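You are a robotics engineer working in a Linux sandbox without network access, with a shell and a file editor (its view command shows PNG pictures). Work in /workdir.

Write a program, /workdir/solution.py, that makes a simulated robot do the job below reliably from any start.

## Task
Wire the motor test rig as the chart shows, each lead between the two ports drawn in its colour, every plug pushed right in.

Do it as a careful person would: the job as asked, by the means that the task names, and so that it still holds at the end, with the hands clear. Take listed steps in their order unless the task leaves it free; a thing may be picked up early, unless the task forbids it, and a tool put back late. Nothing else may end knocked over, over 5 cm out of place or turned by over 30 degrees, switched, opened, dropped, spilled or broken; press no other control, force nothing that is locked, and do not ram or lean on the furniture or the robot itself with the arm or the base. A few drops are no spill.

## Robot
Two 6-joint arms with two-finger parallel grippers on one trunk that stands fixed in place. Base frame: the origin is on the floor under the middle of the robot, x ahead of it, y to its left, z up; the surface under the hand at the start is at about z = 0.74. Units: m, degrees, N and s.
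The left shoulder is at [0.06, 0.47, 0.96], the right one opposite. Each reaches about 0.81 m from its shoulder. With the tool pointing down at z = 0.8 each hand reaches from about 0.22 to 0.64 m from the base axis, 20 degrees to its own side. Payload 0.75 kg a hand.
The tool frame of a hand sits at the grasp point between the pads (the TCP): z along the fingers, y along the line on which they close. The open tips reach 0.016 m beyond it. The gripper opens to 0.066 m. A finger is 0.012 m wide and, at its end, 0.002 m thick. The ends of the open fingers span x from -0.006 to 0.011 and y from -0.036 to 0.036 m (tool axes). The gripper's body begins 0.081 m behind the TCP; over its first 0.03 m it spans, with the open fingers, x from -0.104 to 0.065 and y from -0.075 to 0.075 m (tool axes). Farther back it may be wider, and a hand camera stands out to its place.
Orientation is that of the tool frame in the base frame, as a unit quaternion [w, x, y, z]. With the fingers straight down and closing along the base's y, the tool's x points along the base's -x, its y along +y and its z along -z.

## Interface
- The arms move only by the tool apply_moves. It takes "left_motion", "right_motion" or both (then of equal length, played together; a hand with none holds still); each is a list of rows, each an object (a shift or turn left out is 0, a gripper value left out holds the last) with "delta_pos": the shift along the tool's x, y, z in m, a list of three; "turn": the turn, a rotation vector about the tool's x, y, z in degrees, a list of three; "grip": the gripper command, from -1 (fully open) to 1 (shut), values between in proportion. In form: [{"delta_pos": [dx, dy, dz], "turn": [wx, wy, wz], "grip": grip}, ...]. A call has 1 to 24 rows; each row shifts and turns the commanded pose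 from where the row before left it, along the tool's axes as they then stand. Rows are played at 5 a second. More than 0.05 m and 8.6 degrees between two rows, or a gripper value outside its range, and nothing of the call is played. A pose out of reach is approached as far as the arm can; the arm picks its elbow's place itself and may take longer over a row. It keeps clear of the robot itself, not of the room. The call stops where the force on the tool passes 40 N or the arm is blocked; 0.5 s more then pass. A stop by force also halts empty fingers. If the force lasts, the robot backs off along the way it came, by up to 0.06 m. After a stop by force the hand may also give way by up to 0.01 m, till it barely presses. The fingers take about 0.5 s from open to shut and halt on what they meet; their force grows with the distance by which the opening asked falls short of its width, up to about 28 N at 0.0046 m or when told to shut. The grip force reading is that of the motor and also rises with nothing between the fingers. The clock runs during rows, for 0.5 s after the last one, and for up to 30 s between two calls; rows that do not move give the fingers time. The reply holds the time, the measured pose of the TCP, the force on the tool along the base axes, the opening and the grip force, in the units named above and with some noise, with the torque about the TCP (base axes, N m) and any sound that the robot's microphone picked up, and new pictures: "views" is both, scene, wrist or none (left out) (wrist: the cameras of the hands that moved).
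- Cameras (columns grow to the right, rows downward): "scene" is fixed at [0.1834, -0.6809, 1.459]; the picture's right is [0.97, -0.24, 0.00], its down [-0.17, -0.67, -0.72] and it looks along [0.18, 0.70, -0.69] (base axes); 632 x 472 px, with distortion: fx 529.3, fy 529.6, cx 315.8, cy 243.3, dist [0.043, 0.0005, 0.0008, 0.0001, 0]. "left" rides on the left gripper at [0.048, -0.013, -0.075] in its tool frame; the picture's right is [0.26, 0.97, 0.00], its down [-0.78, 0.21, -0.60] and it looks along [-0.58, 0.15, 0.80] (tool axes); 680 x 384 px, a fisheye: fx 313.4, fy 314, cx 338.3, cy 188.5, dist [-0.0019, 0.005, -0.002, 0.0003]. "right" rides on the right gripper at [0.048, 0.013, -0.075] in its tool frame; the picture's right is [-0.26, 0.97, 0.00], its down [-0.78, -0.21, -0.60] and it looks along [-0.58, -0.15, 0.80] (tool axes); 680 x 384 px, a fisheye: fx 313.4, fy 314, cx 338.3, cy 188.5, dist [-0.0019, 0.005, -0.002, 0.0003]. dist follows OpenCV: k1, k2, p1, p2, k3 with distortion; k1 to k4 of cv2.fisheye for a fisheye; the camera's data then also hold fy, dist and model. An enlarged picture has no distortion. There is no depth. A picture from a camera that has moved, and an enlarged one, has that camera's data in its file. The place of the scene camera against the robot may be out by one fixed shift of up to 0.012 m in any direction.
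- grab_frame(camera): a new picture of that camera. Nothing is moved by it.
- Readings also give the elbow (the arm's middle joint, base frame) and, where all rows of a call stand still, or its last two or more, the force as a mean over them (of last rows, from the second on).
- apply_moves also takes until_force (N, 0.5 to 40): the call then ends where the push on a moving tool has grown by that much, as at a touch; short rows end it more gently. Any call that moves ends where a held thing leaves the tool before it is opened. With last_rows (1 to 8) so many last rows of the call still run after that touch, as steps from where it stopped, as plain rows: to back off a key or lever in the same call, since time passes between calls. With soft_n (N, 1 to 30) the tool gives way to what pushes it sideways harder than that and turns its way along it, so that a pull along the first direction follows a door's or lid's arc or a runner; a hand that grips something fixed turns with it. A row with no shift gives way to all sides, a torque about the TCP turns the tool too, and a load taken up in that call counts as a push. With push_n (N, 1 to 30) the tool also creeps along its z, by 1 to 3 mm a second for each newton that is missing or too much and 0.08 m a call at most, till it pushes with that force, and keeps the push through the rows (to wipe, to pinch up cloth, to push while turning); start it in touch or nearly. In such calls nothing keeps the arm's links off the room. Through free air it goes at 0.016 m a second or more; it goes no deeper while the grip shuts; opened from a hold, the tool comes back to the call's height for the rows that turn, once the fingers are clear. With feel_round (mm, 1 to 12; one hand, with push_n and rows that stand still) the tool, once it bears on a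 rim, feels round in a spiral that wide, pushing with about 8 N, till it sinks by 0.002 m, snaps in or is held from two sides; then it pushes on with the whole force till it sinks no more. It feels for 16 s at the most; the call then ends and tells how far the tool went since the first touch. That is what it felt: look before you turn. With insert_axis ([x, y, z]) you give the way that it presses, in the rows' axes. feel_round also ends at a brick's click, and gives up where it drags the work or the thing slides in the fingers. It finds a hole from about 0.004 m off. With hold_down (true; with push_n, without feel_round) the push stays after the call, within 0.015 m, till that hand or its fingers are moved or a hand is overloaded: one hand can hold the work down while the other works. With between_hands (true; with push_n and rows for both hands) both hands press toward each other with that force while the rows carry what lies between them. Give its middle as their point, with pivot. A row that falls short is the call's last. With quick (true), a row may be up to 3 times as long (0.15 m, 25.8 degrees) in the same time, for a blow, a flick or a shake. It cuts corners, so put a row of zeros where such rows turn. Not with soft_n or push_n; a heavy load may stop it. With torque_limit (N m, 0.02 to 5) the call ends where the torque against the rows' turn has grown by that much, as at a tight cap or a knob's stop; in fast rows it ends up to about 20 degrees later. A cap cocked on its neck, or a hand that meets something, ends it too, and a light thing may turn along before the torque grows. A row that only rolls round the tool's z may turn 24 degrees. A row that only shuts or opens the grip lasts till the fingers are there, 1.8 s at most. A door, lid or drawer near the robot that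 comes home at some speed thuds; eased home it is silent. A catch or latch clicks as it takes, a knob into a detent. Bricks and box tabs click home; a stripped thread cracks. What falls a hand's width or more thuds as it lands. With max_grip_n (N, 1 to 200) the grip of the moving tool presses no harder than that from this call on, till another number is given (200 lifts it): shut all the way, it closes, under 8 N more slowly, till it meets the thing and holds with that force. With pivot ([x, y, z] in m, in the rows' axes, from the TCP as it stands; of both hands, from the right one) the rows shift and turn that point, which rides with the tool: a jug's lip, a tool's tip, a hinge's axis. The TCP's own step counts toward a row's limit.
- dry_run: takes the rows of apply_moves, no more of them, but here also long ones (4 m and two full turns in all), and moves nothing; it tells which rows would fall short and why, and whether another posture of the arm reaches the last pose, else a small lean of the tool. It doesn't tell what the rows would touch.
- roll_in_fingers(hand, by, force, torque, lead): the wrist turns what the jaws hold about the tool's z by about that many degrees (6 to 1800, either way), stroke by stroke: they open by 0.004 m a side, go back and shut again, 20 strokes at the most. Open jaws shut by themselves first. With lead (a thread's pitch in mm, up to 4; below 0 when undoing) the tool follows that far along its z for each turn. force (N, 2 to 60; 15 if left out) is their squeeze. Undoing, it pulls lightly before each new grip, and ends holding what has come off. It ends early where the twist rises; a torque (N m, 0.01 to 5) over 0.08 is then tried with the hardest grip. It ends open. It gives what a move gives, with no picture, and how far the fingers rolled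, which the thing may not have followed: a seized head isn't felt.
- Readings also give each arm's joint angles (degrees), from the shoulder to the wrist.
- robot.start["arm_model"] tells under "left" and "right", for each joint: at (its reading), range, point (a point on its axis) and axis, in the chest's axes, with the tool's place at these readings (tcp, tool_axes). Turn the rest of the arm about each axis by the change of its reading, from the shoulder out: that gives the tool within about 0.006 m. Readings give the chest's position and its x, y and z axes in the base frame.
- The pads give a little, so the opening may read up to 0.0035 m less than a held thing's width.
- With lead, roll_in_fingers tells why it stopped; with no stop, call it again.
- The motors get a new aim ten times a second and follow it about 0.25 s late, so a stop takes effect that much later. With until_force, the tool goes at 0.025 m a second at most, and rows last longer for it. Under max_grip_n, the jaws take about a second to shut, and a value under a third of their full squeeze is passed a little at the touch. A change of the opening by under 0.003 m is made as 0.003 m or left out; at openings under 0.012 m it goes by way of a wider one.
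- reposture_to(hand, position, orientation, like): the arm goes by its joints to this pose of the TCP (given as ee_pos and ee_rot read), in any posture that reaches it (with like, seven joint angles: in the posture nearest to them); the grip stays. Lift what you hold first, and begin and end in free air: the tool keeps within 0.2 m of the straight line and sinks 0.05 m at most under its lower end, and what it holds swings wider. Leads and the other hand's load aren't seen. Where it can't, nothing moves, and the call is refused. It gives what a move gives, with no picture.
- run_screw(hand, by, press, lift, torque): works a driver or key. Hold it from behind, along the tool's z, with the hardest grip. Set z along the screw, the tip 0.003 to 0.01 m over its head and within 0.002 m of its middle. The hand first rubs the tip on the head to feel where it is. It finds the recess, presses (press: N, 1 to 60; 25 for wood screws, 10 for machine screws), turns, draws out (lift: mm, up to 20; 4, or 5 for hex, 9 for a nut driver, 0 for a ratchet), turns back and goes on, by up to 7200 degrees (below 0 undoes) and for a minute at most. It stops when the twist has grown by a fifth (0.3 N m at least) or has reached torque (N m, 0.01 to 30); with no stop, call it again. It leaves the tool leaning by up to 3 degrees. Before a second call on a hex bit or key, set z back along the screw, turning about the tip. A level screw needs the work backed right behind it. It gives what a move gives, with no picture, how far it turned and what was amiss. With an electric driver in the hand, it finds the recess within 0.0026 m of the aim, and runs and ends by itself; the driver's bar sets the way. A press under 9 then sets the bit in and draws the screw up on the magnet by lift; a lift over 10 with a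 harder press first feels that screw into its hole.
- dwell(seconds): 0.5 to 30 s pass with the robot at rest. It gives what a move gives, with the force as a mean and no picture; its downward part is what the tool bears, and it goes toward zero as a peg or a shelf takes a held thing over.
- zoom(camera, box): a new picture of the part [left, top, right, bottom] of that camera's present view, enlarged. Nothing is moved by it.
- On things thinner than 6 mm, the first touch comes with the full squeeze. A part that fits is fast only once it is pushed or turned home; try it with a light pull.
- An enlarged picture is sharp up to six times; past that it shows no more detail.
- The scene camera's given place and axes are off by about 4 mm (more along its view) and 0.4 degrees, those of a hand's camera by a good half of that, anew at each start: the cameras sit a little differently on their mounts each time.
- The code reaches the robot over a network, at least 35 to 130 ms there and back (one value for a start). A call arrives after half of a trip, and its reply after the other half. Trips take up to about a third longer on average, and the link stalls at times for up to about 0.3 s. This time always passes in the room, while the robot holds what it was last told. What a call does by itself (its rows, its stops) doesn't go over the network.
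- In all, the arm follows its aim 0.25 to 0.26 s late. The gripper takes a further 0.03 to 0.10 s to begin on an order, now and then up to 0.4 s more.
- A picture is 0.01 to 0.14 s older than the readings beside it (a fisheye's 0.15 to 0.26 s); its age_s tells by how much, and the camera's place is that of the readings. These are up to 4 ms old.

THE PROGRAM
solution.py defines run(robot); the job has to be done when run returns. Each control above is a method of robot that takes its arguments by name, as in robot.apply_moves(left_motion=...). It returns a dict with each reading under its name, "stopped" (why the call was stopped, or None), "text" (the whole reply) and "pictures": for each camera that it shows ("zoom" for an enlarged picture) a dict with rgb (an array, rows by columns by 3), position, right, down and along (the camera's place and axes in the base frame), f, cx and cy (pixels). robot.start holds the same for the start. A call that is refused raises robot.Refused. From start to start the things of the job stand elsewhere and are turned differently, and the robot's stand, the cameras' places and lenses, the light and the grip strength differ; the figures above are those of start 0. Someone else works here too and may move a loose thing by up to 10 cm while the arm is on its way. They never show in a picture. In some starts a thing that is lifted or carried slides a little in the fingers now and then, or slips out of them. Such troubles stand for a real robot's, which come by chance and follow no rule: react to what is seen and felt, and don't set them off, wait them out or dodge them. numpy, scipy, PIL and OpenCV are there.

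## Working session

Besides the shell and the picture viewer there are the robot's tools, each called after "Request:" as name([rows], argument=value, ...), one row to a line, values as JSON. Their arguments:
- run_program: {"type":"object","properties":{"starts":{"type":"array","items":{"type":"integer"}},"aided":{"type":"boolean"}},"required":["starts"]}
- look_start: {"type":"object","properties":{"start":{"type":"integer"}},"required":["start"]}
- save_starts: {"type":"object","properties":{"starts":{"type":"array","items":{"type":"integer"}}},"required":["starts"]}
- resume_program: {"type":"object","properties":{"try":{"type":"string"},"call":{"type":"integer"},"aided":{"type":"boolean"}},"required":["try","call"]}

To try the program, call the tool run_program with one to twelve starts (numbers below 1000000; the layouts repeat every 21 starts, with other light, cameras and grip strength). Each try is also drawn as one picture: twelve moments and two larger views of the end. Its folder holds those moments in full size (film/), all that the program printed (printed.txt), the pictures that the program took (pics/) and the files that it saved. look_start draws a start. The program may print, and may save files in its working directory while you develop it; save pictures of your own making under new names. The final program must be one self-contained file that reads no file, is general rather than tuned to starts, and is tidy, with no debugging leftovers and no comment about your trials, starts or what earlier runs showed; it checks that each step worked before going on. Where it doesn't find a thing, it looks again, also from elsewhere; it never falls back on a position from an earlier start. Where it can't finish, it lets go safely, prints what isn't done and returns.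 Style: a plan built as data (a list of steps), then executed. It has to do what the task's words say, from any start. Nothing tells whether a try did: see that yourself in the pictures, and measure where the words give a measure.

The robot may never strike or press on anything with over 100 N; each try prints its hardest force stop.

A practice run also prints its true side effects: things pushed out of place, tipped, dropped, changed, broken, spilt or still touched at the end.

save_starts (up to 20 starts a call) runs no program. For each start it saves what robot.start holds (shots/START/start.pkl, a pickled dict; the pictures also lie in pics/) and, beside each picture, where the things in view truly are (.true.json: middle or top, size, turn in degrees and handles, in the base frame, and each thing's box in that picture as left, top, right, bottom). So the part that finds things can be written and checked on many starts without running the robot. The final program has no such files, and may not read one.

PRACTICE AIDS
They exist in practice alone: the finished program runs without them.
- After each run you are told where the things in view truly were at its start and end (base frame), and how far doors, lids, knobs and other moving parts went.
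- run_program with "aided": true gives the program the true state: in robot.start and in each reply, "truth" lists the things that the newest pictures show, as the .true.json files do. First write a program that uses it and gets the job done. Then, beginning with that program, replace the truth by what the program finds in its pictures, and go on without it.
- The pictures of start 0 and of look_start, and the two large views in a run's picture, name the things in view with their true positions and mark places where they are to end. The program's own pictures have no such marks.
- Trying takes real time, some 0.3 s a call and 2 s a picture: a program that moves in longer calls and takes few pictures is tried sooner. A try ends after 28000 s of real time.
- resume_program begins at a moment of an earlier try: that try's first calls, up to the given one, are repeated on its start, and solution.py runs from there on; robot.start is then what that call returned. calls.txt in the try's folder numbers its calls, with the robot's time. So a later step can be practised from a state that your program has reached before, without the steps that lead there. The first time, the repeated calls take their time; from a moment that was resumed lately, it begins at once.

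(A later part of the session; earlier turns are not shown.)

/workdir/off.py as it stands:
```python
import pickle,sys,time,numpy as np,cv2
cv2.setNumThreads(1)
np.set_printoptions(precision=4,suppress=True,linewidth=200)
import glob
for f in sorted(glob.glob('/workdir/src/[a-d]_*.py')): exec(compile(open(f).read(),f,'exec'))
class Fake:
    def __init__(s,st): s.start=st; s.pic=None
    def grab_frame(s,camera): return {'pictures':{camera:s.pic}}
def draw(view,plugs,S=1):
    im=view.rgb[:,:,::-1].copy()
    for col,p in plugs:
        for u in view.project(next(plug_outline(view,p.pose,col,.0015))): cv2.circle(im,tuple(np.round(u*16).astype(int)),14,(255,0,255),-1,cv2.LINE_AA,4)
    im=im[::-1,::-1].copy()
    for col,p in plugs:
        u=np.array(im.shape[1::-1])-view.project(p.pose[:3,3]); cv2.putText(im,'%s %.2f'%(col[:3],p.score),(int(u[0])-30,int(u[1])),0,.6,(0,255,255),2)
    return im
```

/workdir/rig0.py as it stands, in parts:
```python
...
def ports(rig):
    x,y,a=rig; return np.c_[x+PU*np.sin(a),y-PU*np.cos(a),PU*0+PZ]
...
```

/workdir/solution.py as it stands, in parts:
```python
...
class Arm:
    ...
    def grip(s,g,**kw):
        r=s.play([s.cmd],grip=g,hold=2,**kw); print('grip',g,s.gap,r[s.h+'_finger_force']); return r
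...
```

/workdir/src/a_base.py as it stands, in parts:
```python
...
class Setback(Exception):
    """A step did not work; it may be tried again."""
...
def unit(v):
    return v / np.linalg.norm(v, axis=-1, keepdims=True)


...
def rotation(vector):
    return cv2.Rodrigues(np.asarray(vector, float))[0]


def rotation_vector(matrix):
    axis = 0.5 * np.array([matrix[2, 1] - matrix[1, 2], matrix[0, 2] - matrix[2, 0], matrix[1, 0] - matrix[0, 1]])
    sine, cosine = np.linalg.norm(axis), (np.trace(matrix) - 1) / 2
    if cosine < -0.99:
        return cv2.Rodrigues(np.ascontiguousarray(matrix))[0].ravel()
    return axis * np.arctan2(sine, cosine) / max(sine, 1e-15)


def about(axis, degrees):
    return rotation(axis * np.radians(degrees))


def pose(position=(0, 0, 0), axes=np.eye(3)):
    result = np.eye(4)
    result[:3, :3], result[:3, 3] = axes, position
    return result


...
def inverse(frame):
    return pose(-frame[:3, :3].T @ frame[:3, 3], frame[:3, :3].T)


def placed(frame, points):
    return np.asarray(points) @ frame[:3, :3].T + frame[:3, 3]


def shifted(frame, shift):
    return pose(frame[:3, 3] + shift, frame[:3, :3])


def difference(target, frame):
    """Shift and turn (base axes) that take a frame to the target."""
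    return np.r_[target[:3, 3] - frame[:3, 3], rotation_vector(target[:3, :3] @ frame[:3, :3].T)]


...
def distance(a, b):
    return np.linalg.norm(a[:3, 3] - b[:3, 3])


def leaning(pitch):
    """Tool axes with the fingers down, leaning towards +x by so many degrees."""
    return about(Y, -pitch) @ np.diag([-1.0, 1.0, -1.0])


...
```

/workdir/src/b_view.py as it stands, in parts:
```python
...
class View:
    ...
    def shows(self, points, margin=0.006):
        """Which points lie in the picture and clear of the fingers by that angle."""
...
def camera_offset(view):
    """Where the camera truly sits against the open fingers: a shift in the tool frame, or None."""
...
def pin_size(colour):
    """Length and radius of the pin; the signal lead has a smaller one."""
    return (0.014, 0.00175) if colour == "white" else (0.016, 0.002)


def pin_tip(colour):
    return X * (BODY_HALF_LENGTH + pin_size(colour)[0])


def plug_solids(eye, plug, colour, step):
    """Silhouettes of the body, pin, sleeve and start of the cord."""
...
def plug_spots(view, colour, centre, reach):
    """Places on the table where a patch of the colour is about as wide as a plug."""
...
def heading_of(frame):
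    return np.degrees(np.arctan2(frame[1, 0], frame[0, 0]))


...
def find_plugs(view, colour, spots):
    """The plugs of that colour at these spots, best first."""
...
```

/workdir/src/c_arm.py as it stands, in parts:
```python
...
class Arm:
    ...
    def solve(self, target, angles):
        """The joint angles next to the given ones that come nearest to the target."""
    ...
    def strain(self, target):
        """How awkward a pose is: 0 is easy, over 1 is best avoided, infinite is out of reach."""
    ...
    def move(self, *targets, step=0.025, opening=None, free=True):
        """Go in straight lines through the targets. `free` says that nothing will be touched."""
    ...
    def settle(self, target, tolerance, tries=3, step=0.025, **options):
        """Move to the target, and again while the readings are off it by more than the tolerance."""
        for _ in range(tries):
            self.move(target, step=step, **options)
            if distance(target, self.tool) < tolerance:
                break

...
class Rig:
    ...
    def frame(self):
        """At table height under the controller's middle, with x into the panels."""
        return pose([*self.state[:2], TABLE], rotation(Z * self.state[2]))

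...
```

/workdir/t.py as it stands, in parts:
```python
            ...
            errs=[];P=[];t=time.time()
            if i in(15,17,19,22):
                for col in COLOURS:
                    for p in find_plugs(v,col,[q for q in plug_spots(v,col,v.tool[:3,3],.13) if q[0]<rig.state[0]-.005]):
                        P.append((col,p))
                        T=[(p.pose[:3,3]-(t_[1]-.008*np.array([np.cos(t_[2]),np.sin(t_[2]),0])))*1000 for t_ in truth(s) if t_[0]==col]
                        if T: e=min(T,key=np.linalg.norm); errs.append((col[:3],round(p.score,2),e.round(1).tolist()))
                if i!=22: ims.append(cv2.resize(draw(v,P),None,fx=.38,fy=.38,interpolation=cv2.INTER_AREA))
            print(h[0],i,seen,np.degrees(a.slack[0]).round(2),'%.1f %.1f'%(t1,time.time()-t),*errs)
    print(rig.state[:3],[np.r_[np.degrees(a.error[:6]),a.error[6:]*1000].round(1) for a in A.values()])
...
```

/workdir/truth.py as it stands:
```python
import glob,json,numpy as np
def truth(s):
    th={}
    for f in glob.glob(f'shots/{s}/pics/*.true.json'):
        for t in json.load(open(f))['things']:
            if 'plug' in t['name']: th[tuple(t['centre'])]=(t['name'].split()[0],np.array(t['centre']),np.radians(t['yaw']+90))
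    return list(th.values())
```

```bash
cd /workdir; sed -i 's/if i in(15,17,19,22):/if i in(4,6,22,23,24,14,18):/; s/if T: e=/if T and p.score>.5: e=/; s/if i!=22: ims/if i in(6,22,23): ims/; s/fx=.38,fy=.38/fx=.75,fy=.75/; s/G(ims,6/G(ims,3/; s/^            print(h\[0\]/            if errs: print(h[0]/; s/v.tool\[:3,3\],.13/v.tool[:3,3],.2/' t.py; OMP_NUM_THREADS=1 python3 t.py 1 11 | sed 's/np.float[0-9]*//g'
```

```text
left [ 0.0006  0.0003 -0.0004]
right [ 0.0043 -0.0018 -0.0059]
r 14 [] 0.0 0.0 0.7 ('whi', (0.94), [5.9, 8.6, -1.0])
r 18 [6, 7, 8, 9] 0.02 0.1 1.5 ('bla', (0.96), [0.7, 7.2, -0.7]) ('bla', (0.94), [1.5, 7.0, -1.2]) ('whi', (0.92), [4.7, 6.3, -0.8]) ('whi', (0.89), [4.2, 6.7, -0.6]) ('whi', (0.51), [-61.5, 193.0, 0.3])
r 6 [9, 10, 11] -0.03 0.1 0.8 ('whi', (0.6), [3.8, 7.3, -0.2]) ('whi', (0.54), [-41.5, 24.9, -0.2])
r 23 [] 0.0 0.0 1.2 ('whi', (0.54), [-291.7, -356.0, -1.5])
r 24 [9] 0.14 0.0 1.1 ('bla', (0.54), [66.1, -165.6, 2.0]) ('whi', (0.66), [4.0, 6.2, -0.8])
l 14 [2, 3, 4] 0.02 0.1 0.7 ('bla', (0.96), [4.0, 4.0, -1.2]) ('yel', (0.92), [4.1, 4.8, -0.5]) ('yel', (0.87), [4.3, 5.2, -0.5])
l 18 [2, 3, 8, 9, 10, 11] 0.04 0.1 1.3 ('bla', (0.96), [4.5, 3.6, -0.3]) ('whi', (0.88), [6.6, 3.8, -0.3]) ('whi', (0.72), [7.5, 3.4, -1.0]) ('whi', (0.54), [-63.3, 191.8, -1.5])
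l 4 [0, 1, 2] 0.01 0.1 0.8 ('bla', (0.99), [5.6, 3.3, -0.5]) ('bla', (0.99), [5.0, 3.3, -0.5]) ('yel', (0.94), [4.8, 4.0, -0.1]) ('yel', (0.94), [5.0, 3.7, -0.1])
l 6 [3, 4, 5, 6, 7, 8] 0.01 0.1 1.1 ('bla', (0.97), [5.6, 3.1, -0.8]) ('bla', (0.95), [4.9, 3.3, -1.0]) ('bla', (0.52), [-103.1, 54.3, -0.3]) ('bla', (0.51), [-113.7, 58.7, 0.1]) ('whi', (0.76), [7.9, 3.1, 0.5])
l 22 [1, 2] -0.03 0.0 1.1 ('bla', (0.71), [3.8, 4.3, -0.6]) ('bla', (0.53), [-50.3, 42.1, 0.2]) ('yel', (0.93), [5.2, 3.9, -0.7])
l 23 [0] -0.04 0.0 0.9 ('yel', (0.94), [4.7, 3.9, -0.5])
l 24 [2, 3, 4, 8] -0.05 0.1 1.5 ('bla', (0.98), [5.4, 2.0, -1.5]) ('bla', (0.96), [5.7, 1.7, -1.2]) ('whi', (0.77), [8.1, 0.9, -0.8]) ('whi', (0.52), [-264.4, 92.4, 0.6]) ('yel', (0.96), [5.1, 3.3, -0.4])
[0.5388 0.1257 0.0046] [array([-0.3, -0.1, -0.5,  1. , -0.7,  1.3, -0.1,  1.2,  2.2]), array([-0.3,  0.1, -0.1, -0.4, -0.4, -1.3, -0.8,  1. ,  0.7])]
left [ 0.0025 -0.003  -0.0015]
right [-0.0004 -0.0006 -0.0017]
r 14 [] 0.0 0.0 0.8 ('whi', (0.77), [1.9, 8.2, -0.6]) ('blu', (0.85), [4.0, 7.1, -1.3])
r 18 [7, 8, 9, 10] 0.1 0.1 2.1 ('bla', (0.97), [-3.7, 8.1, -0.0]) ('bla', (0.72), [-3.5, 7.2, 1.0]) ('whi', (0.64), [1.3, 7.8, -0.1]) ('whi', (0.54), [38.4, 14.9, -0.3]) ('blu', (0.93), [4.4, 5.2, -1.3]) ('blu', (0.89), [2.8, 4.6, -1.9])
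r 4 [] 0.0 0.0 1.0 ('whi', (0.56), [-134.9, -439.1, -0.2]) ('blu', (0.94), [1.4, 7.1, -0.5])
r 6 [9, 10, 11] -0.01 0.1 1.0 ('whi', (0.82), [1.9, 8.6, -0.0]) ('blu', (0.94), [1.2, 7.0, -0.6]) ('blu', (0.93), [2.7, 7.1, -0.7])
r 22 [] 0.0 0.0 0.7 ('blu', (0.66), [0.1, 1.9, 1.6])
r 23 [] 0.0 0.0 1.4 ('whi', (0.61), [-119.7, -403.8, -0.2]) ('whi', (0.54), [-119.1, -424.4, -1.8])
r 24 [9, 10] 0.01 0.0 1.0 ('blu', (0.96), [3.3, 7.5, -0.8]) ('blu', (0.9), [1.6, 7.1, -1.0])
l 14 [2, 3, 4] -0.01 0.1 1.6 ('red', (0.82), [-6.7, 8.9, -1.1]) ('bla', (0.97), [-2.0, 7.6, -1.4]) ('bla', (0.68), [-1.0, 7.1, -1.5]) ('yel', (0.89), [-5.3, 8.6, -0.4]) ('yel', (0.88), [-5.7, 9.6, -0.7])
l 18 [2, 3, 4, 8, 9, 10] 0.05 0.1 1.8 ('bla', (0.9), [-1.4, 9.1, -1.0]) ('bla', (0.89), [-3.6, 6.7, 0.5]) ('whi', (0.9), [2.6, 7.9, -0.8]) ('whi', (0.86), [1.5, 8.1, -0.6]) ('blu', (0.9), [3.7, 4.7, -1.9]) ('blu', (0.88), [1.9, 5.3, -2.0])
l 4 [0, 1, 2] -0.02 0.1 0.9 ('red', (0.91), [-5.8, 7.2, -0.9]) ('red', (0.91), [-5.7, 6.7, -0.4]) ('yel', (0.91), [-4.7, 7.7, 0.1]) ('yel', (0.66), [-5.0, 8.2, -0.4])
l 6 [3, 4, 5, 6, 7, 8] 0.04 0.1 1.0 ('bla', (0.95), [-2.3, 7.2, -0.7]) ('bla', (0.91), [-1.8, 7.0, -0.4])
l 22 [1, 2] -0.08 0.0 1.1 ('red', (0.95), [-6.4, 7.7, -0.9]) ('red', (0.94), [-6.1, 7.4, -0.7]) ('yel', (0.9), [-5.2, 8.4, -0.7]) ('yel', (0.73), [-4.5, 7.5, -1.1])
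l 23 [2] -0.09 0.0 1.3 ('red', (0.92), [-6.8, 9.4, -1.5]) ('red', (0.86), [-6.5, 8.1, -1.2])
l 24 [3, 4] -0.11 0.1 1.7 ('bla', (0.98), [-1.1, 6.4, -1.9]) ('whi', (0.77), [2.2, 5.4, -0.6]) ('whi', (0.65), [-141.6, 100.7, -0.1])
[0.5311 0.131  0.0139] [array([ 0.1,  0.3, -0.5,  0.9, -0.3,  2.8, -0.6,  1.3,  0.3]), array([-0.8,  0.2,  0.3, -1. ,  2.1, -3.7, -0.6,  1.2, -1.6])]
```

```bash
cd /workdir; cat > src/e_job.py <<'EOF'
# ---------------------------------------------------------------- the job

TRAVEL_HEIGHT = TABLE + 0.105
CARRY_HEIGHT = TABLE + 0.085
PAD = np.array([0.003, 0.0, 0.0125])  # the spot of the pads that should lie on the plug's axis
GRIP_SPOT = -0.002 * X  # and where on the axis
TIP_CLEARANCE = 0.0025
PICK_OPENING = 0.024
SURE = 0.7  # score from which a sighting counts


def hand_points(opening):
    """Points on the outside of the fingers and the gripper's body, in the tool frame."""
    half = opening / 2
    finger = [(x, half + y, z) for z, xs, y in ((0.016, (-0.002, 0.008), 0.002), (0.0, (-0.008, 0.011), 0.009),
                                                (-0.02, (-0.015, 0.015), 0.018), (-0.05, (-0.026, 0.025), 0.032))
              for x in xs]
    body = [(x, y, -0.081) for x in np.linspace(-0.104, 0.065, 7) for y in (0.0, 0.04, 0.075)]
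    points = np.array(finger + body)
    return np.r_[points, points * [1, -1, 1]]


def grip_pose(plug, pitch, roll):
    """The tool's pose for taking a plug off the table."""
    axes = pose(axes=about(Z, heading_of(plug)) @ about(X, roll) @ leaning(pitch))
    tool = shifted(axes, placed(plug, GRIP_SPOT) - placed(axes, PAD))
    lowest = placed(tool, hand_points(PICK_OPENING - 0.004))[:, 2].min()
    underside = max(plug[2, 3] - BODY_HALF_WIDTH, TABLE - 0.002)
    return shifted(tool, Z * (underside + TIP_CLEARANCE - lowest))


def over(tool, height):
    return shifted(tool, Z * (height - tool[2, 3]))


class Job:
    def __init__(self, robot):
        self.robot = robot
        self.arms = Arm(robot, "left"), Arm(robot, "right")
        self.rig = Rig(self.arms)
        self.sightings = {colour: [] for colour in COLOURS}
        self.seated = {}  # port index -> colour
        self.working = None

    # ---- getting about

    def park(self, arm):
        self.travel(arm, pose([0.33, 0.4 * arm.side, TABLE + 0.24], leaning(0)))

    def use(self, arm):
        """Make room for this arm by parking the other."""
        if self.working is not arm:
            self.park(self.arms[arm is self.arms[0]])
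            self.working = arm

    def travel(self, arm, target, height=TRAVEL_HEIGHT):
        """Go up, across in front of the rig, and down to the target."""
        start, rig = arm.tool, self.rig.frame
        if distance(start, target) < 0.03 and np.linalg.norm(difference(target, start)[3:]) < 0.2:
            return arm.move(target)
        ends = [over(tool, max(height, tool[2, 3])) for tool in (start, target)]
        depths = [placed(inverse(rig), tool[:3, 3])[0] + 0.06 for tool in ends]
        detour = []
        if max(depths) > 0.05 and abs(start[1, 3] - target[1, 3]) > 0.06:
            detour = [shifted(tool, -rig[:3, 0] * max(depth, 0)) for tool, depth in zip(ends, depths)]
        way = [start, ends[0], *detour, ends[1], target]
        arm.move(*[b for a, b in zip(way, way[1:]) if np.abs(difference(b, a)).max() > 0.002])

    def crowding(self, tool, opening):
        """How deep the hand would reach into the rig, the chart or a seated plug."""
        blocks = [((0, -0.265, 0), (0.3, 0.34, 0.092)), ((0.01, -0.11, 0), (0.3, 0.11, 0.107)),
                  ((0.03, -0.222, 0), (0.08, -0.174, 0.16)), ((0.1, -0.265, 0), (0.4, 0.34, 0.5))]
        blocks += [((-0.04, -PORT_ACROSS[i] - 0.007, 0.038), (0, -PORT_ACROSS[i] + 0.007, 0.052)) for i in self.seated]
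        points = placed(inverse(self.rig.frame) @ tool, hand_points(opening))
        return max(np.minimum(points - low, high - points).min(1).max() for low, high in blocks)

    # ---- looking

    def calibrate(self, arm):
        """Find the camera's place against the fingers, then the arm's errors from views of the ports."""
        self.use(arm)
        for y in (0.34, 0.26, 0.42, 0.18):
            self.travel(arm, pose([0.34, y * arm.side, TABLE + 0.12], leaning(-10)))
            shift = camera_offset(arm.look(placed(arm.tool, [0, 0, 0.005]), 0.052))
            if shift is not None:
                arm.mount = shifted(arm.given_mount, shift)
                break
        else:
            raise Setback(f"the {arm.name} camera does not show its fingers clearly")
        for y, yaw in ((0.06, 0), (0.16, -15), (0.04, 15), (0.25, 0)):
            self.travel(arm, pose([0.33, y * arm.side, TABLE + 0.18], about(Z, yaw * arm.side) @ leaning(32)))
            if len(self.rig.observe(arm, arm.look())) >= 6:
                break
        else:
            raise Setback(f"the {arm.name} camera does not find the ports")
        for back, y, height, yaw, pitch in ((0.15, 0.2, 0.15, -20, 20), (0.11, 0.14, 0.11, -35, 20),
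                                            (0.1, 0.08, 0.11, 20, 25)):
            place = [self.rig.state[0] - back, y * arm.side, TABLE + height]
            self.travel(arm, pose(place, about(Z, yaw * arm.side) @ leaning(pitch)))
            self.rig.observe(arm, arm.look())

    def free_spots(self, view, spots):
        """Those spots whose line of sight meets neither the rig nor a seated plug."""
        to_rig, free = inverse(self.rig.frame), []
        eye = placed(to_rig, view.eye)
        for spot in spots:
            place = placed(to_rig, spot)
            crossing = eye + (place - eye) * np.clip(-eye[0] / (place - eye)[0], 0, 1)
            if place[0] > -0.004 and any(-0.268 < y < 0.343 for y in (place[1], crossing[1])):
                continue
            plugs = [placed(self.rig.port(i), -X * BODY_HALF_LENGTH) - view.eye for i in self.seated]
            if all(np.linalg.norm(np.cross(plug, unit(spot - view.eye))) > 0.014 for plug in plugs):
                free.append(spot)
        return free

    def overlook(self, point, colours, arms=None):
        """Look down on the table round a point and note the plugs of these colours there."""
        options = []
        for arm, pitch, yaw in itertools.product(arms or self.arms, (5, -5, 15, 25), (0, 25)):
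            axes = pose(axes=about(Z, -yaw * arm.side) @ leaning(pitch))
            ahead = arm.mount[:3, 3] + 0.225 * unit(np.array([-0.42, -0.13 * np.sign(arm.mount[1, 3]), 1]))
            tool = shifted(axes, [point[0], point[1], TABLE] - placed(axes, ahead))
            tool = over(tool, max(tool[2, 3], TRAVEL_HEIGHT))
            cost = arm.strain(tool) + abs(pitch - 5) / 30 + yaw / 40 + 0.3 * (arm is not self.working)
            options.append((cost + 100 * max(0, self.crowding(tool, FULL_OPENING) + 0.015), arm, tool))
        cost, arm, tool = min(options, key=lambda option: option[0])
        if cost > 5:
            return None
        self.use(arm)
        self.travel(arm, tool)
        if arm.opening < FULL_OPENING - 0.004:
            arm.grip(FULL_OPENING)
        view = arm.look(np.array([point[0] + 0.01, point[1], TABLE]), 0.115)
        self.rig.observe(arm, view)
        for colour in colours:
            found = find_plugs(view, colour, self.free_spots(view, plug_spots(view, colour, point, 0.17)))
            found = [plug for plug in found if plug.score > SURE]
            self.sightings[colour] = found + [
                old for old in self.sightings[colour]
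                if not view.shows(placed(old.pose, [X * 0.035, -X * 0.035]), 0.05).all()
                and all(distance(old.pose, new.pose) > 0.012 for new in found)]
        return view

    def survey(self):
        for y in np.arange(0.46, -0.4, -0.12):
            self.overlook([self.rig.state[0] - 0.11, y], COLOURS)

    # ---- handling a plug

    def seat_pose(self, arm, port, hold):
        """The least awkward tool pose with the held plug right in the port, and its cost."""
        level = hold @ pose(axes=about(X, -np.degrees(np.arctan2(hold[1, 2], hold[1, 1]))))
        options = []
        for roll in (0, 6, 12, 18, 24):
            tool = self.rig.port(port) @ pose(-X * BODY_HALF_LENGTH, about(X, -roll * arm.side)) @ inverse(level)
            options.append((arm.strain(tool) + (roll / 20) ** 2, tool))
        return min(options, key=lambda option: option[0])

    def best_grip(self, plug, port=None):
        """(cost, arm, pitch, roll) for taking the plug, if a port is given so that it can go in there."""
        options = []
        for arm, pitch in itertools.product(self.arms, (20, 15, 25, 30)):
            hold = inverse(grip_pose(plug, pitch, 0)) @ pose(plug[:3, 3], about(Z, heading_of(plug)))
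            cost = ((pitch - 20) / 12) ** 2 + (0 if port is None else self.seat_pose(arm, port, hold)[0])
            for roll in (0, -8, 8) if cost < np.inf else ():
                tool = grip_pose(plug, pitch, roll)
                crowding = max(0, self.crowding(tool, PICK_OPENING) + 0.006)
                options.append((cost + arm.strain(tool) + abs(roll) / 8 + crowding / 0.004, arm, pitch, roll))
        return min(options, key=lambda option: option[0], default=(np.inf, None, 0, 0))

    def look_closely(self, arm, colour, plug, half_width):
        """Find again, from close by, the plug that was last seen at that pose."""
        view = arm.look(plug[:3, 3], half_width)
        self.rig.observe(arm, view)
        spots = self.free_spots(view, plug_spots(view, colour, plug[:3, 3], half_width))
        found = find_plugs(view, colour, [plug[:3, 3]] + [s for s in spots if np.linalg.norm(s - plug[:3, 3]) > 0.008])
        found = [each.pose for each in found if each.score > SURE - 0.1]
        if not found:
            raise Setback(f"the {colour} plug is not where it was seen")
        return min(found, key=lambda each: distance(each, plug))

    def pick(self, arm, colour, plug, pitch, roll):
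        """Take the plug and lift it; returns its pose in the tool frame."""
        self.use(arm)
        for _ in range(3):
            tool = grip_pose(plug, pitch, roll)
            self.travel(arm, shifted(tool, 0.05 * Z - 0.01 * plug[:3, 0]))
            expected, plug = plug, self.look_closely(arm, colour, plug, 0.055)
            if distance(plug, expected) < 0.012 and plug[:3, 0] @ expected[:3, 0] > 0.97:
                break
        else:
            raise Setback(f"the {colour} plug does not lie still")
        tool = grip_pose(plug, pitch, roll)
        arm.move(shifted(tool, 0.028 * Z), step=0.012, opening=PICK_OPENING)
        arm.move(shifted(tool, 0.008 * Z), step=0.008)
        view = arm.look(plug[:3, 3], 0.036)
        between = fit_plug(view, colour, plug, (0.003, 0.003, 0.002, 0.1, 0.05, 0.06), (0.004, 0.003, 0.002, 0.001, 0.0007))
        if between.score < 0.5:
            raise Setback(f"the {colour} plug is not between the fingers")
        plug = between.pose
        arm.settle(grip_pose(plug, pitch, roll), 0.0015, tries=2, step=0.005)
        arm.grip(0)
        if not 0.0085 < arm.opening < 0.0135:
            raise Setback(f"the fingers closed to {arm.opening * 1000:.1f} mm on the {colour} plug")
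        hold = inverse(arm.tool) @ plug
        flat = np.arctan2(hold[2, 0], -hold[0, 0])
        hold = pose(hold[:3, 3] * [1, 0, 1], rotation(Y * flat) @ leaning(0))
        arm.move(over(arm.tool, TABLE + 0.05), step=0.01)
        return self.measure_hold(arm, colour, hold, arm.look(placed(arm.tool, hold[:3, 3]), 0.034))

    def measure_hold(self, arm, colour, hold, view):
        fitted = fit_plug(view, colour, view.tool @ hold, (0.0015, 0.0005, 0.0015, 0.02, 0.06, 0.02))
        if fitted.score < 0.45:
            raise Setback(f"the {colour} plug is not seen in the fingers")
        return inverse(view.tool) @ fitted.pose


EOF
cat > dev.py <<'EOF'

# ======== development only
import pickle, time, traceback
np.set_printoptions(precision=4,suppress=True,linewidth=200)
REC=[]; MOVES=[]; NOTE=['']; T0=time.time()
def log(*a): print(f'[{len(REC)-1}]',*a)
def mm(v): return (np.asarray(v)*1000).round(1)
def dg(v): return np.degrees(v).round(1)
def six(d): return f'{mm(d[:3])}{dg(d[3:])}'
_look=Arm.look
def look(self,point=None,half_width=None):
    v=_look(self,point,half_width); v.rec=dict(rgb=cv2.imencode('.png',v.rgb)[1],focal=v.focal,middle=v.middle,lens=v.lens,mount=v.mount,opening=v.opening,tool=v.tool,arm=self.name,
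        by=traceback.extract_stack()[-2].name,fits=[],rings=[],angles=self.angles,rising=self.rising,call=len(MOVES)); REC.append(v.rec); return v
Arm.look=look
_fit=fit_plug
def fit_plug(view,colour,guess,spread,*a,**k):
    r=_fit(view,colour,guess,spread,*a,**k); view.rec['fits'].append((colour,view.tool,guess,spread,r.pose,r.score,traceback.extract_stack()[-2].name)); return r
_obs=Rig.observe
def observe(self,arm,view,*a,**k):
    r=_obs(self,arm,view,*a,**k); view.rec.update(tool=view.tool,rig=self.frame,seen=r,slack=arm.slack); return r
Rig.observe=observe
_ring=measure_ring
def measure_ring(view,centre,axes,*a,**k):
    r=_ring(view,centre,axes,*a,**k); view.rec['rings'].append((view.tool,centre,axes,r)); return r
_read=Arm.read
def read(self,reply):
    _read(self,reply); self.reply={k:v for k,v in reply.items() if k!='pictures'}
Arm.read=read
_play=Arm.play
def play(self,commands,*a,**k):
    q0=self.angles
    try: return _play(self,commands,*a,**k)
    finally: MOVES.append(dict(arm=self.name,q0=q0,q=self.angles,qc=self.solve(self.command,self.angles),rising=self.rising,bias=self.lag_bias.copy(),n=len(commands),reply=self.reply,by=[f.name for f in traceback.extract_stack()[-4:-1]],tool=self.tool,pic=len(REC)))
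Arm.play=play
def dump(robot): pickle.dump((robot.start,REC,MOVES),open('rec.pkl','wb'))
EOF
cat > exp.py <<'EOF'
def run(robot):
    try: experiment(robot)
    except Exception: traceback.print_exc(file=__import__('sys').stdout)
    finally: dump(robot)
def experiment(robot):
    job=Job(robot); rig=job.rig
    for arm in job.arms[::-1]: job.calibrate(arm); log(arm.name,dg(arm.error[:6]),mm(arm.error[6:]),rig.state[:3])
    job.survey()
    for c in COLOURS: log(c,*[f'{mm(s.pose[:3,3])} {heading_of(s.pose):.0f} {s.score:.2f};' for s in job.sightings[c]])
    for colour,port in (('black',1),('green',10),('red',0),('blue',11),('yellow',2),('white',9)):
      try:
        opts=[(job.best_grip(s.pose,port),s.pose) for s in job.sightings[colour]]
        if not opts: continue
        (cost,arm,pitch,roll),plug=min(opts,key=lambda o:o[0][0]); log('---',colour,port,cost,arm and arm.name,pitch,roll)
        if cost>4: continue
        hold=job.pick(arm,colour,plug,pitch,roll); log('hold',mm(hold[:3,3]),dg(rotation_vector(hold[:3,:3]@leaning(0).T)),arm.opening)
        def aim(gap): return shifted(job.seat_pose(arm,port,hold)[1],-rig.frame[:3,0]*(pin_size(colour)[0]+gap))
        def where(): 
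            p=inverse(rig.port(port))@arm.tool@hold; return f'tip {mm(placed(p,pin_tip(colour)))} rot {dg(rotation_vector(p[:3,:3]))} F {arm.force} gap {arm.opening}'
        def see():
            v=arm.look(placed(arm.tool,placed(hold,X*.008)),.036); h=job.measure_hold(arm,colour,hold,v)
            s=rig.observe(arm,v,[port],plug_solids(v.eye,v.tool@h,colour,.003)); return h,s
        job.travel(arm,aim(.03),CARRY_HEIGHT)
        for gap in (.018,.009,.003):
            arm.move(aim(gap),step=.006); a=where(); hold,s=see(); log(gap,a,'->',where(),s)
        for k in range(1,8):
            tgt=aim(-.004*k) if k<3 else aim(-.008-.007*(k-2))
            arm.move(tgt,step=.003,free=False); log('push',mm(placed(inverse(rig.port(port))@tgt@hold,pin_tip(colour))[0]),where(),arm.reply['text'][:0],[ (k,v) for k,v in arm.reply.items() if 'sound' in k])
            if k in(2,4): see()
        hold,s=see(); log('end',where(),s)
        arm.move(arm.tool,free=False); log('relax',where())
        arm.grip(.02); arm.look(placed(arm.tool,placed(hold,X*.008)),.036)
        arm.move(shifted(arm.tool,[-.005,0,.03]),step=.008); arm.grip(FULL_OPENING); arm.look(placed(rig.port(port),-X*.02),.05)
        job.seated[port]=colour
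      except Setback as e:
        log('SETBACK',e,arm.reply['text'][:300]); arm.look(); arm.grip(.03); arm.move(shifted(arm.tool,[-.02,0,.04])); arm.grip(FULL_OPENING)
    robot.grab_frame(camera='scene')
EOF
cat > build.sh <<'EOF'
#!/bin/bash
cd /workdir; cat src/[a-f]_*.py "$@" > solution.py; python3 -m py_compile solution.py && wc -l solution.py
EOF
chmod +x build.sh; ./build.sh dev.py exp.py
```

```text
1119 solution.py
```

Request:
run_program(starts=[0,3])

```text
start 0: the program ran to its end; ended at 246 s after 191 calls; force stops 5, the hardest at 40 N; side effects: none; picture: runs/009_start0/film.png
truly, at the start (base frame, m): red test lead middle [0.265, 0.265, 0.743]; red plug middle [0.374, 0.322, 0.746], turned -74.0 degrees; red plug middle [0.388, 0.27, 0.746], turned -75.0 degrees; black test lead middle [0.275, 0.103, 0.743]; black plug middle [0.391, 0.096, 0.746], turned -107.0 degrees; black plug middle [0.388, 0.043, 0.746], turned -112.0 degrees; white test lead middle [0.313, -0.156, 0.743]; white plug middle [0.432, -0.182, 0.746], turned -115.0 degrees; white plug middle [0.409, -0.231, 0.746], turned -115.0 degrees; yellow test lead middle [0.301, 0.19, 0.743]; yellow plug middle [0.43, 0.214, 0.746], turned -90.0 degrees; yellow plug middle [0.411, 0.162, 0.746], turned -89.0 degrees; blue test lead middle [0.269, -0.289, 0.743]; blue plug middle [0.392, -0.29, 0.746], turned -103.0 degrees; blue plug middle [0.38, -0.343, 0.746], turned -103.0 degrees; green test lead middle [0.283, -0.044, 0.743]
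truly, at the end (base frame, m): red test lead middle [0.341, 0.276, 0.753]; red plug middle [0.429, 0.355, 0.746], turned -70.0 degrees; red plug middle [0.477, 0.265, 0.785], turned -90.0 degrees; black test lead middle [0.363, 0.18, 0.756]; black plug middle [0.434, 0.074, 0.746], turned -146.0 degrees; black plug middle [0.472, 0.225, 0.785], turned -90.0 degrees; white test lead middle [0.349, -0.185, 0.743]; white plug middle [0.463, -0.19, 0.746], turned -112.0 degrees; white plug middle [0.461, -0.246, 0.746], turned -107.0 degrees; yellow test lead middle [0.336, 0.156, 0.743]; yellow plug middle [0.431, 0.214, 0.746], turned -86.0 degrees; yellow plug middle [0.467, 0.13, 0.774], turned -89.0 degrees; blue test lead middle [0.331, -0.251, 0.755]; blue plug middle [0.472, -0.258, 0.785], turned -90.0 degrees; blue plug middle [0.389, -0.357, 0.746], turned -129.0 degrees; green test lead middle [0.337, -0.168, 0.753]
he right arm was stopped: stopped in row 7 (right hand): the force on the tool passed its limit at 40 N (the readings are from after the stop); the commanded pose is now the measured one time: 190.9
left_ee_pos: [0.336, 0.3997, 0.9872]
left_ee_rot: [0.023, 0.016, 1.0, 0.008]
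left_contact_force: [2.5, -1.4, 1.0]
left_wrist_torque: [0.03, 0.15, 0.02]
left_finger_gap: 0.0658
left_finger_force: 0.0
left_joint angles: [15.4, -13.6, 0.0, 118.8, -1.7, 72.5, 14.0]
left_elbow: [0.0479, 0.473
[53] --- yellow 2 0.0 left 20 0
[56] hold [ 1.3  0.3 13.1] [-0.2 18.4 -0.9] 0.0109
[57] 0.018 tip [-18.4   0.7  -0.1] rot [ 0.1 -0.1  0.1] F [-5.3  5.5  1.5] gap 0.0109 -> tip [-19.5   0.5  -0.6] rot [0.3 0.  0. ] F [-5.3  5.5  1.5] gap 0.0109 [2]
[58] 0.009 tip [-7.8  0.4 -0. ] rot [-0.  -0.1 -0.1] F [-0.1  0.1  2.1] gap 0.0109 -> tip [-8.8  0.2 -0.7] rot [ 0.2  0.2 -0.2] F [-0.1  0.1  2.1] gap 0.0109 [2]
[59] 0.003 tip [-3.2  0.  -0.3] rot [-0.4 -0.1 -0.2] F [-5.3  4.5  2. ] gap 0.0109 -> tip [-3.1  0.1 -0.2] rot [-0.3 -0.3 -0.1] F [-5.3  4.5  2. ] gap 0.0109 [2]
[59] push 4.0 tip [ 1.7 -1.  -0.9] rot [-0.3  0.1  0. ] F [-9.8  8.7  2.9] gap 0.0109  []
[59] push 8.0 tip [ 1.9 -1.  -1.1] rot [-0.2  0.6  0.4] F [-16.   11.5   7. ] gap 0.0109  []
[60] push 15.0 tip [ 2.8 -1.4 -3.6] rot [0.1 1.7 1. ] F [-17.7   8.9   9.6] gap 0.0112  []
[60] push 22.0 tip [ 4.6 -1.  -9.3] rot [0.7 2.4 0.9] F [-23.4  13.9   7.1] gap 0.0112  []
[61] push 29.0 tip [  9.4  -0.3 -14. ] rot [0.9 3.1 1. ] F [-27.1  15.1   3.2] gap 0.0112  []
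[61] push 36.0 tip [ 13.1  -0.2 -18.3] rot [1.2 3.6 1.2] F [-30.3  19.1   1.9] gap 0.0112  []
[61] SETBACK the left arm was stopped: stopped in row 13 (left hand): the force on the tool passed its limit at 40 N (the readings are from after the stop); the commanded pose is now the measured one time: 230.3
left_ee_pos: [0.4623, 0.1214, 0.782]
left_ee_rot: [0.139, 0.019, 0.99, 0.012]
left_contact_force: [-0.3, 0.4, 0.0]
left_wrist_torque: [-0.16, -0.01, -0.01]
left_finger_gap: 0.0109
left_finger_force: 28.1
left_joint angles: [45.4, 42.3, 0.0, 81.8, -16.7, 46.5, 53.6]
left_elbow: [0.2329, 0
[62] --- white 9 0.0 right 20 0
[63] SETBACK the white plug is not where it was seen time: 241.1
left_ee_pos: [0.3378, 0.3998, 0.985]
left_ee_rot: [0.019, 0.022, 1.0, 0.007]
left_contact_force: [4.1, -2.4, -0.6]
left_wrist_torque: [0.0, -0.21, 0.0]
left_finger_gap: 0.0661
left_finger_force: 0.1
left_joint angles: [15.0, -12.9, 0.0, 118.6, -1.3, 72.4, 12.7]
left_elbow: [0.0511, 0.472

start 3: the program ran to its end; ended at 272 s after 207 calls; force stops 5, the hardest at 42 N; side effects: none; picture: runs/009_start3/film.png
truly, at the start (base frame, m): red test lead middle [0.294, 0.349, 0.743]; red plug middle [0.394, 0.426, 0.746], turned -66.0 degrees; red plug middle [0.414, 0.366, 0.746], turned -65.0 degrees; black test lead middle [0.343, 0.173, 0.743]; black plug middle [0.456, 0.218, 0.746], turned -80.0 degrees; black plug middle [0.466, 0.165, 0.746], turned -80.0 degrees; white test lead middle [0.361, -0.087, 0.743]; white plug middle [0.467, -0.026, 0.746], turned -73.0 degrees; white plug middle [0.483, -0.077, 0.746], turned -73.0 degrees; yellow test lead middle [0.361, 0.315, 0.744]; yellow plug middle [0.463, 0.323, 0.746], turned -111.0 degrees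; yellow plug middle [0.49, 0.264, 0.746], turned -105.0 degrees; blue test lead middle [0.273, -0.261, 0.743]; blue plug middle [0.359, -0.173, 0.746], turned -57.0 degrees; blue plug middle [0.388, -0.218, 0.746], turned -57.0 degrees; green test lead middle [0.327, 0.083, 0.743]
truly, at the end (base frame, m): red test lead middle [0.388, 0.36, 0.755]; red plug middle [0.44, 0.474, 0.746], turned -46.0 degrees; red plug middle [0.527, 0.365, 0.785], turned -90.0 degrees; black test lead middle [0.396, 0.276, 0.753]; black plug middle [0.527, 0.325, 0.785], turned -90.0 degrees; black plug middle [0.478, 0.157, 0.746], turned -130.0 degrees; white test lead middle [0.388, -0.098, 0.744]; white plug middle [0.512, -0.072, 0.761], turned -87.0 degrees; white plug middle [0.486, -0.077, 0.746], turned -58.0 degrees; yellow test lead middle [0.385, 0.293, 0.744]; yellow plug middle [0.499, 0.329, 0.746], turned -94.0 degrees; yellow plug middle [0.505, 0.229, 0.746], turned -108.0 degrees; blue test lead middle [0.386, -0.15, 0.757]; blue plug middle [0.527, -0.158, 0.785], turned -90.0 degrees; blue plug middle [0.432, -0.267, 0.746], turned -139.0 degrees; green test lead middle [0.392, -0.07, 0.754]
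nded pose is now the measured one time: 203.5
left_ee_pos: [0.3307, 0.4009, 0.9852]
left_ee_rot: [0.023, 0.024, 0.999, 0.007]
left_contact_force: [-0.7, -0.4, -0.6]
left_wrist_torque: [0.01, -0.08, 0.0]
left_finger_gap: 0.0657
left_finger_force: 0.0
left_joint angles: [15.4, -14.6, 0.0, 120.1, -1.5, 72.1, 13.0]
left_elbow: [0.0431, 
[53] --- yellow 2 0.21082797348183 left 15 0
[56] hold [ 2.7  0.1 13.2] [ 0.3 14.2  0.1] 0.0108
[57] 0.018 tip [-20.    0.4  -0.6] rot [ 0.7  0.  -0.1] F [-5.8  3.7  0.5] gap 0.0108 -> tip [-20.1   0.6  -0.7] rot [ 0.7 -0.2 -0.1] F [-5.8  3.7  0.5] gap 0.0108 [2]
[58] SETBACK the yellow plug is not seen in the fingers time: 227.3
left_ee_pos: [0.4913, 0.2253, 0.8001]
left_ee_rot: [0.132, 0.029, 0.991, 0.01]
left_contact_force: [-7.4, 4.3, 1.6]
left_wrist_torque: [-0.1, -0.16, -0.05]
left_finger_gap: 0.0108
left_finger_force: 33.1
left_joint angles: [33.1, 33.6, 0.0, 94.2, -13.5, 40.5, 39.0]
left_elbow: [0.2409, 0
[59] --- white 9 0.13663419929615786 right 20 0
[62] hold [ 3.6 -0.  16.8] [-0.2 19.4  0.5] 0.0108
[63] 0.018 tip [-17.9   1.7   3.1] rot [ 6.  -0.2 -0.1] F [-5.2 -5.6  1.8] gap 0.0108 -> tip [-16.9   1.3   3. ] rot [ 6.2 -0.2 -0.1] F [-5.2 -5.6  1.8] gap 0.0108 [9]
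[64] 0.009 tip [-10.2   0.8   2.3] rot [ 5.8  0.1 -0.2] F [-6.5 -7.3  1.9] gap 0.0108 -> tip [-9.8  0.9  1.8] rot [ 5.8  0.2 -0. ] F [-6.5 -7.3  1.9] gap 0.0108 [9]
[65] 0.003 tip [-2.9  0.7  3.4] rot [ 5.2 -0.4  0.5] F [-5.  -4.7  1.6] gap 0.0108 -> tip [-2.4  0.4  2.9] rot [ 5.3 -0.7  0.5] F [-5.  -4.7  1.6] gap 0.0108 [9]
[65] push 4.0 tip [1.  3.6 2.8] rot [ 5.5 -0.1  0.1] F [-8.5 -6.2  1.1] gap 0.0108  []
[65] push 8.0 tip [1.3 4.8 1.5] rot [5.5 0.4 0.2] F [-13.9  -7.8   2.6] gap 0.0108  []
[66] push 15.0 tip [ 1.8  8.5 -0.8] rot [5.3 1.2 0.5] F [-22.6 -11.5   4.7] gap 0.0108  []
[66] push 22.0 tip [ 1.8 12.1 -4.1] rot [5.  2.1 0.8] F [-29.3 -13.    6.3] gap 0.0108  []
[67] push 29.0 tip [ 2.3 15.8 -6.8] rot [5.4 2.8 0.8] F [-32.  -14.    7.8] gap 0.0108  []
[67] SETBACK the right arm was stopped: stopped in row 13 (right hand): the force on the tool passed its limit at 40 N (the readings are from after the stop); the commanded pose is now the measured one time: 268.0
left_ee_pos: [0.3325, 0.3993, 0.9846]
left_ee_rot: [0.022, 0.03, 0.999, -0.001]
left_contact_force: [0.5, 0.6, -0.6]
left_wrist_torque: [0.02, -0.13, 0.03]
left_finger_gap: 0.066
left_finger_force: 0.1
left_joint angles: [14.9, -14.2, 0.0, 119.9, -0.5, 71.9, 11.4]
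left_elbow: [0.0453, 0.
```

```bash
cd /workdir; grep '^\[' runs/009_start0/printed.txt | cut -c1-170 | sed 's/ gap 0.010[89]//g' | head -58; grep '^\[' runs/009_start3/printed.txt | grep -v push | cut -c1-170 | head -12
```

```text
[4] right [ 0.   0.1 -0.4  3.  -0.   2.5] [ 0.4  0.6 -0.4] [ 0.4786 -0.0184  0.0079]
[9] left [-1.3 -0.6  0.7  2.3  0.8  0. ] [-0.2  1.3  0.3] [ 0.4819 -0.0256  0.0045]
[17] red [378.9 270.2 744.6] 16 0.87; [363.7 322.2 744.9] 17 0.85;
[17] black [380.8  48.2 744.6] -21 0.86; [382.7  99.2 744.4] -17 0.96;
[17] white [ 402.6 -226.5  745.3] -25 0.95; [ 427.  -177.5  745.2] -25 0.97;
[17] yellow [401.6 163.6 745.1] 2 0.94; [420.9 215.9 745.1] 0 0.93;
[17] green [385.1 -96.6 744.5] -14 0.95; [399.3 -44.9 744.4] -15 0.96;
[17] blue [ 372.8 -338.6  744.7] -13 0.94; [ 384.8 -287.5  744.6] -14 0.92;
[17] --- black 1 0.0 left 20 0
[20] hold [ 1.9  0.4 13.6] [-0.1 19.3 -0.2] 0.0109
[21] 0.018 tip [-18.6  -0.8   0.1] rot [-0.3  0.2  0.1] F [-5.1  4.4  1.3] -> tip [-18.9  -1.9  -0.2] rot [-0.3  0.4 -0.2] F [-5.1  4.4  1.3] [1]
[22] 0.009 tip [-9.9 -0.2 -0.7] rot [-0.   0.5  0.3] F [-3.7  1.9  1.5] -> tip [-10.2  -0.4  -0.8] rot [-0.1  0.3  0.1] F [-3.7  1.9  1.5] [1]
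[23] 0.003 tip [-4.3 -0.1  0.1] rot [-0.3  0.   0.1] F [-5.8  4.6  1.1] -> tip [-4.5 -0.3 -0. ] rot [-0.4  0.1  0.1] F [-5.8  4.6  1.1] [1]
[23] push 4.0 tip [ 3.4 -0.1 -0.7] rot [-0.2  0.3  0.3] F [-5.9  5.   1.4]  []
[23] push 8.0 tip [ 5.8  0.3 -0.5] rot [-0.1  0.6  0.6] F [-9.2  6.2  3.3]  []
[24] push 15.0 tip [10.9  0.4 -0.5] rot [-0.1  0.7  0.7] F [-13.4   7.2   6. ]  []
[24] push 22.0 tip [13.3  0.1 -2.1] rot [0.1 1.2 0.8] F [-25.1  12.1  10.9]  []
[25] SETBACK the left arm was stopped: stopped in row 7 (left hand): the force on the tool passed its limit at 40 N (the readings are from after the stop); the commanded 
[26] --- green 10 0.0 right 20 0
[29] hold [ 1.8 -0.3 13.3] [ 0.1 19.   0.7] 0.0109
[30] 0.018 tip [-18.2   0.9   0.5] rot [ 0.2  0.1 -0.2] F [-5.8 -5.3  1.8] -> tip [-18.1   1.4   0.3] rot [0.2 0.2 0.1] F [-5.8 -5.3  1.8] [10]
[31] 0.009 tip [-9.6  0.3 -0.4] rot [ 0.   0.2 -0. ] F [-6.  -3.7  0.9] -> tip [-9.5  0.8 -0.1] rot [0.1 0.3 0.2] F [-6.  -3.7  0.9] [10]
[32] 0.003 tip [-2.6 -1.   0.2] rot [ 0.3 -0.1 -0.3] F [-3.  -1.9  1.5] -> tip [-3.4 -0.2  0.3] rot [ 0.3 -0.1 -0.2] F [-3.  -1.9  1.5] [10]
[32] push 4.0 tip [ 1.9  0.6 -1. ] rot [0.  0.1 0. ] F [-6.9 -5.  -0.1]  []
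[32] push 8.0 tip [ 4.6  0.8 -0.9] rot [ 0.   0.3 -0.1] F [-12.6  -5.8   4.1]  []
[33] push 15.0 tip [ 9.6 -0.  -0.9] rot [-0.2  0.6 -0.4] F [-13.4  -6.7   6.8]  []
[33] push 22.0 tip [15.2  0.3 -1.8] rot [-0.3  1.  -0.5] F [-13.5  -4.9   5.4]  []
[34] push 29.0 tip [16.6  0.2 -2.9] rot [-0.6  1.7 -0.6] F [-32.1 -14.3  14.7]  []
[34] SETBACK the right arm was stopped: stopped in row 7 (right hand): the force on the tool passed its limit at 40 N (the readings are from after the stop); the commande
[35] --- red 0 0.054291310043165175 left 20 0
[38] hold [ 2.8  0.4 13.5] [ 0.  19.3 -0.1] 0.0109
[39] 0.018 tip [-18.4  -0.1  -0.5] rot [-0.2 -0.2  0.3] F [-5.2  4.3  1.1] -> tip [-20.   -1.   -1.1] rot [-0.1  0.4  0.2] F [-5.2  4.3  1.1] [0]
[40] 0.009 tip [-10.3   0.3   0.6] rot [0.1 0.2 0. ] F [-5.6  3.7  1.7] -> tip [-11.2   0.3   0.2] rot [ 0.2  0.2 -0.1] F [-5.6  3.7  1.7] [0]
[41] 0.003 tip [-3.1 -0.7  0.1] rot [-0.3 -0.1  0.3] F [-5.9  3.9  1.6] -> tip [-3.2 -0.5  0.1] rot [-0.2 -0.2  0.4] F [-5.9  3.9  1.6] [0]
[41] push 4.0 tip [ 3.8  0.3 -0.3] rot [-0.2 -0.2  0.4] F [-7.8  4.3  2.8]  []
[41] push 8.0 tip [ 5.8 -0.1 -0.3] rot [-0.3  0.   0.4] F [-11.3   4.    4. ]  []
[42] push 15.0 tip [11.1  0.4 -0.6] rot [-0.1  0.2  0.6] F [-14.7   5.7   7.7]  []
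[42] push 22.0 tip [13.6  0.4 -2.1] rot [0.  1.2 0.4] F [-25.    8.6  11.1]  []
[43] push 29.0 tip [18.  -0.3 -2.9] rot [0.2 1.7 0.2] F [-29.7   9.4  15.4]  []
[43] SETBACK the left arm was stopped: stopped in row 6 (left hand): the force on the tool passed its limit at 40 N (the readings are from after the stop); the commanded 
[44] --- blue 11 0.1301612199764267 right 20 0
[47] hold [ 2.7 -0.3 14. ] [-0.2 19.  -1.4] 0.0109
[48] 0.018 tip [-19.3  -0.5  -1.6] rot [ 0.1  0.4 -0.1] F [-5.9 -2.8  1.6] -> tip [-19.   -0.4  -0.8] rot [ 0.   0.4 -0.2] F [-5.9 -2.8  1.6] [11]
[49] 0.009 tip [-10.2  -0.2  -0.1] rot [-0.1  0.  -0.1] F [-5.8 -3.5  1.1] -> tip [-9.8 -0.3  0.6] rot [-0.2  0.2 -0.2] F [-5.8 -3.5  1.1] [11]
[50] 0.003 tip [-2.4  0.   0.3] rot [ 0.5  0.1 -0.3] F [-6.  -3.3  3.8] -> tip [-2.2  0.   0.8] rot [ 0.5  0.1 -0.3] F [-6.  -3.3  3.8] [11]
[50] push 4.0 tip [ 2.6 -0.1 -0.4] rot [ 0.5  0.1 -0.1] F [-6.2 -3.6  0.7]  []
[50] push 8.0 tip [ 5.   0.  -0.8] rot [ 0.3  0.1 -0.1] F [-10.3  -3.2   3.6]  []
[51] push 15.0 tip [ 9.9  0.4 -0.9] rot [ 0.2  0.7 -0.1] F [-16.   -6.2   6. ]  []
[51] push 22.0 tip [11.5  0.7 -2.4] rot [ 0.1  1.7 -0.6] F [-25.4  -9.8  11.5]  []
[52] SETBACK the right arm was stopped: stopped in row 7 (right hand): the force on the tool passed its limit at 40 N (the readings are from after the stop); the commande
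[53] --- yellow 2 0.0 left 20 0
[56] hold [ 1.3  0.3 13.1] [-0.2 18.4 -0.9] 0.0109
[57] 0.018 tip [-18.4   0.7  -0.1] rot [ 0.1 -0.1  0.1] F [-5.3  5.5  1.5] -> tip [-19.5   0.5  -0.6] rot [0.3 0.  0. ] F [-5.3  5.5  1.5] [2]
[58] 0.009 tip [-7.8  0.4 -0. ] rot [-0.  -0.1 -0.1] F [-0.1  0.1  2.1] -> tip [-8.8  0.2 -0.7] rot [ 0.2  0.2 -0.2] F [-0.1  0.1  2.1] [2]
[59] 0.003 tip [-3.2  0.  -0.3] rot [-0.4 -0.1 -0.2] F [-5.3  4.5  2. ] -> tip [-3.1  0.1 -0.2] rot [-0.3 -0.3 -0.1] F [-5.3  4.5  2. ] [2]
[59] push 4.0 tip [ 1.7 -1.  -0.9] rot [-0.3  0.1  0. ] F [-9.8  8.7  2.9]  []
[59] push 8.0 tip [ 1.9 -1.  -1.1] rot [-0.2  0.6  0.4] F [-16.   11.5   7. ]  []
[60] push 15.0 tip [ 2.8 -1.4 -3.6] rot [0.1 1.7 1. ] F [-17.7   8.9   9.6] gap 0.0112  []
[4] right [-0.   0.  -0.1 -0.1 -0.5 -1.4] [-0.1  0.2 -0. ] [ 0.5365  0.0728 -0.0033]
[9] left [-0.9 -0.5  0.5  1.5  1.4  2.1] [-0.8  0.3  0.9] [0.5305 0.0759 0.0092]
[17] red [381.4 426.8 744.7] 25 0.97; [402.4 366.  744.3] 26 0.95;
[17] black [455.4 167.7 745.1] 11 0.94; [445.4 220.6 744.7] 11 0.95;
[17] white [475.8 -76.1 745.2] 18 0.95; [459.8 -24.5 745.4] 17 0.94;
[17] yellow [478.1 269.7 745.6] -14 0.92; [452.  329.4 745. ] -20 0.96;
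[17] green [421.4  23.4 744.9] -20 0.96; [440.1  73.4 744.6] -20 0.92;
[17] blue [ 382.4 -219.8  744.5] 33 0.94; [ 351.6 -174.2  745.6] 32 0.83;
[17] --- black 1 0.013888776927129734 left 20 0
[20] hold [ 3.4  0.3 15. ] [ 0.  19.8  0.2] 0.0108
[21] 0.018 tip [-19.2  -2.5  -1.2] rot [-0.4  0.2 -0.3] F [-7.   2.7  1.3] gap 0.0108 -> tip [-19.5  -2.2  -2.1] rot [-0.3  0.3 -0. ] F [-7.   2.7  1.3] gap 0.0108 [1]
[22] 0.009 tip [-10.3  -0.9  -1. ] rot [-0.6  0.3  0.2] F [-6.6  1.   1.7] gap 0.0108 -> tip [-10.7  -0.6  -1.2] rot [-0.3  0.2  0.3] F [-6.6  1.   1.7] gap 0.0108 [1]
```

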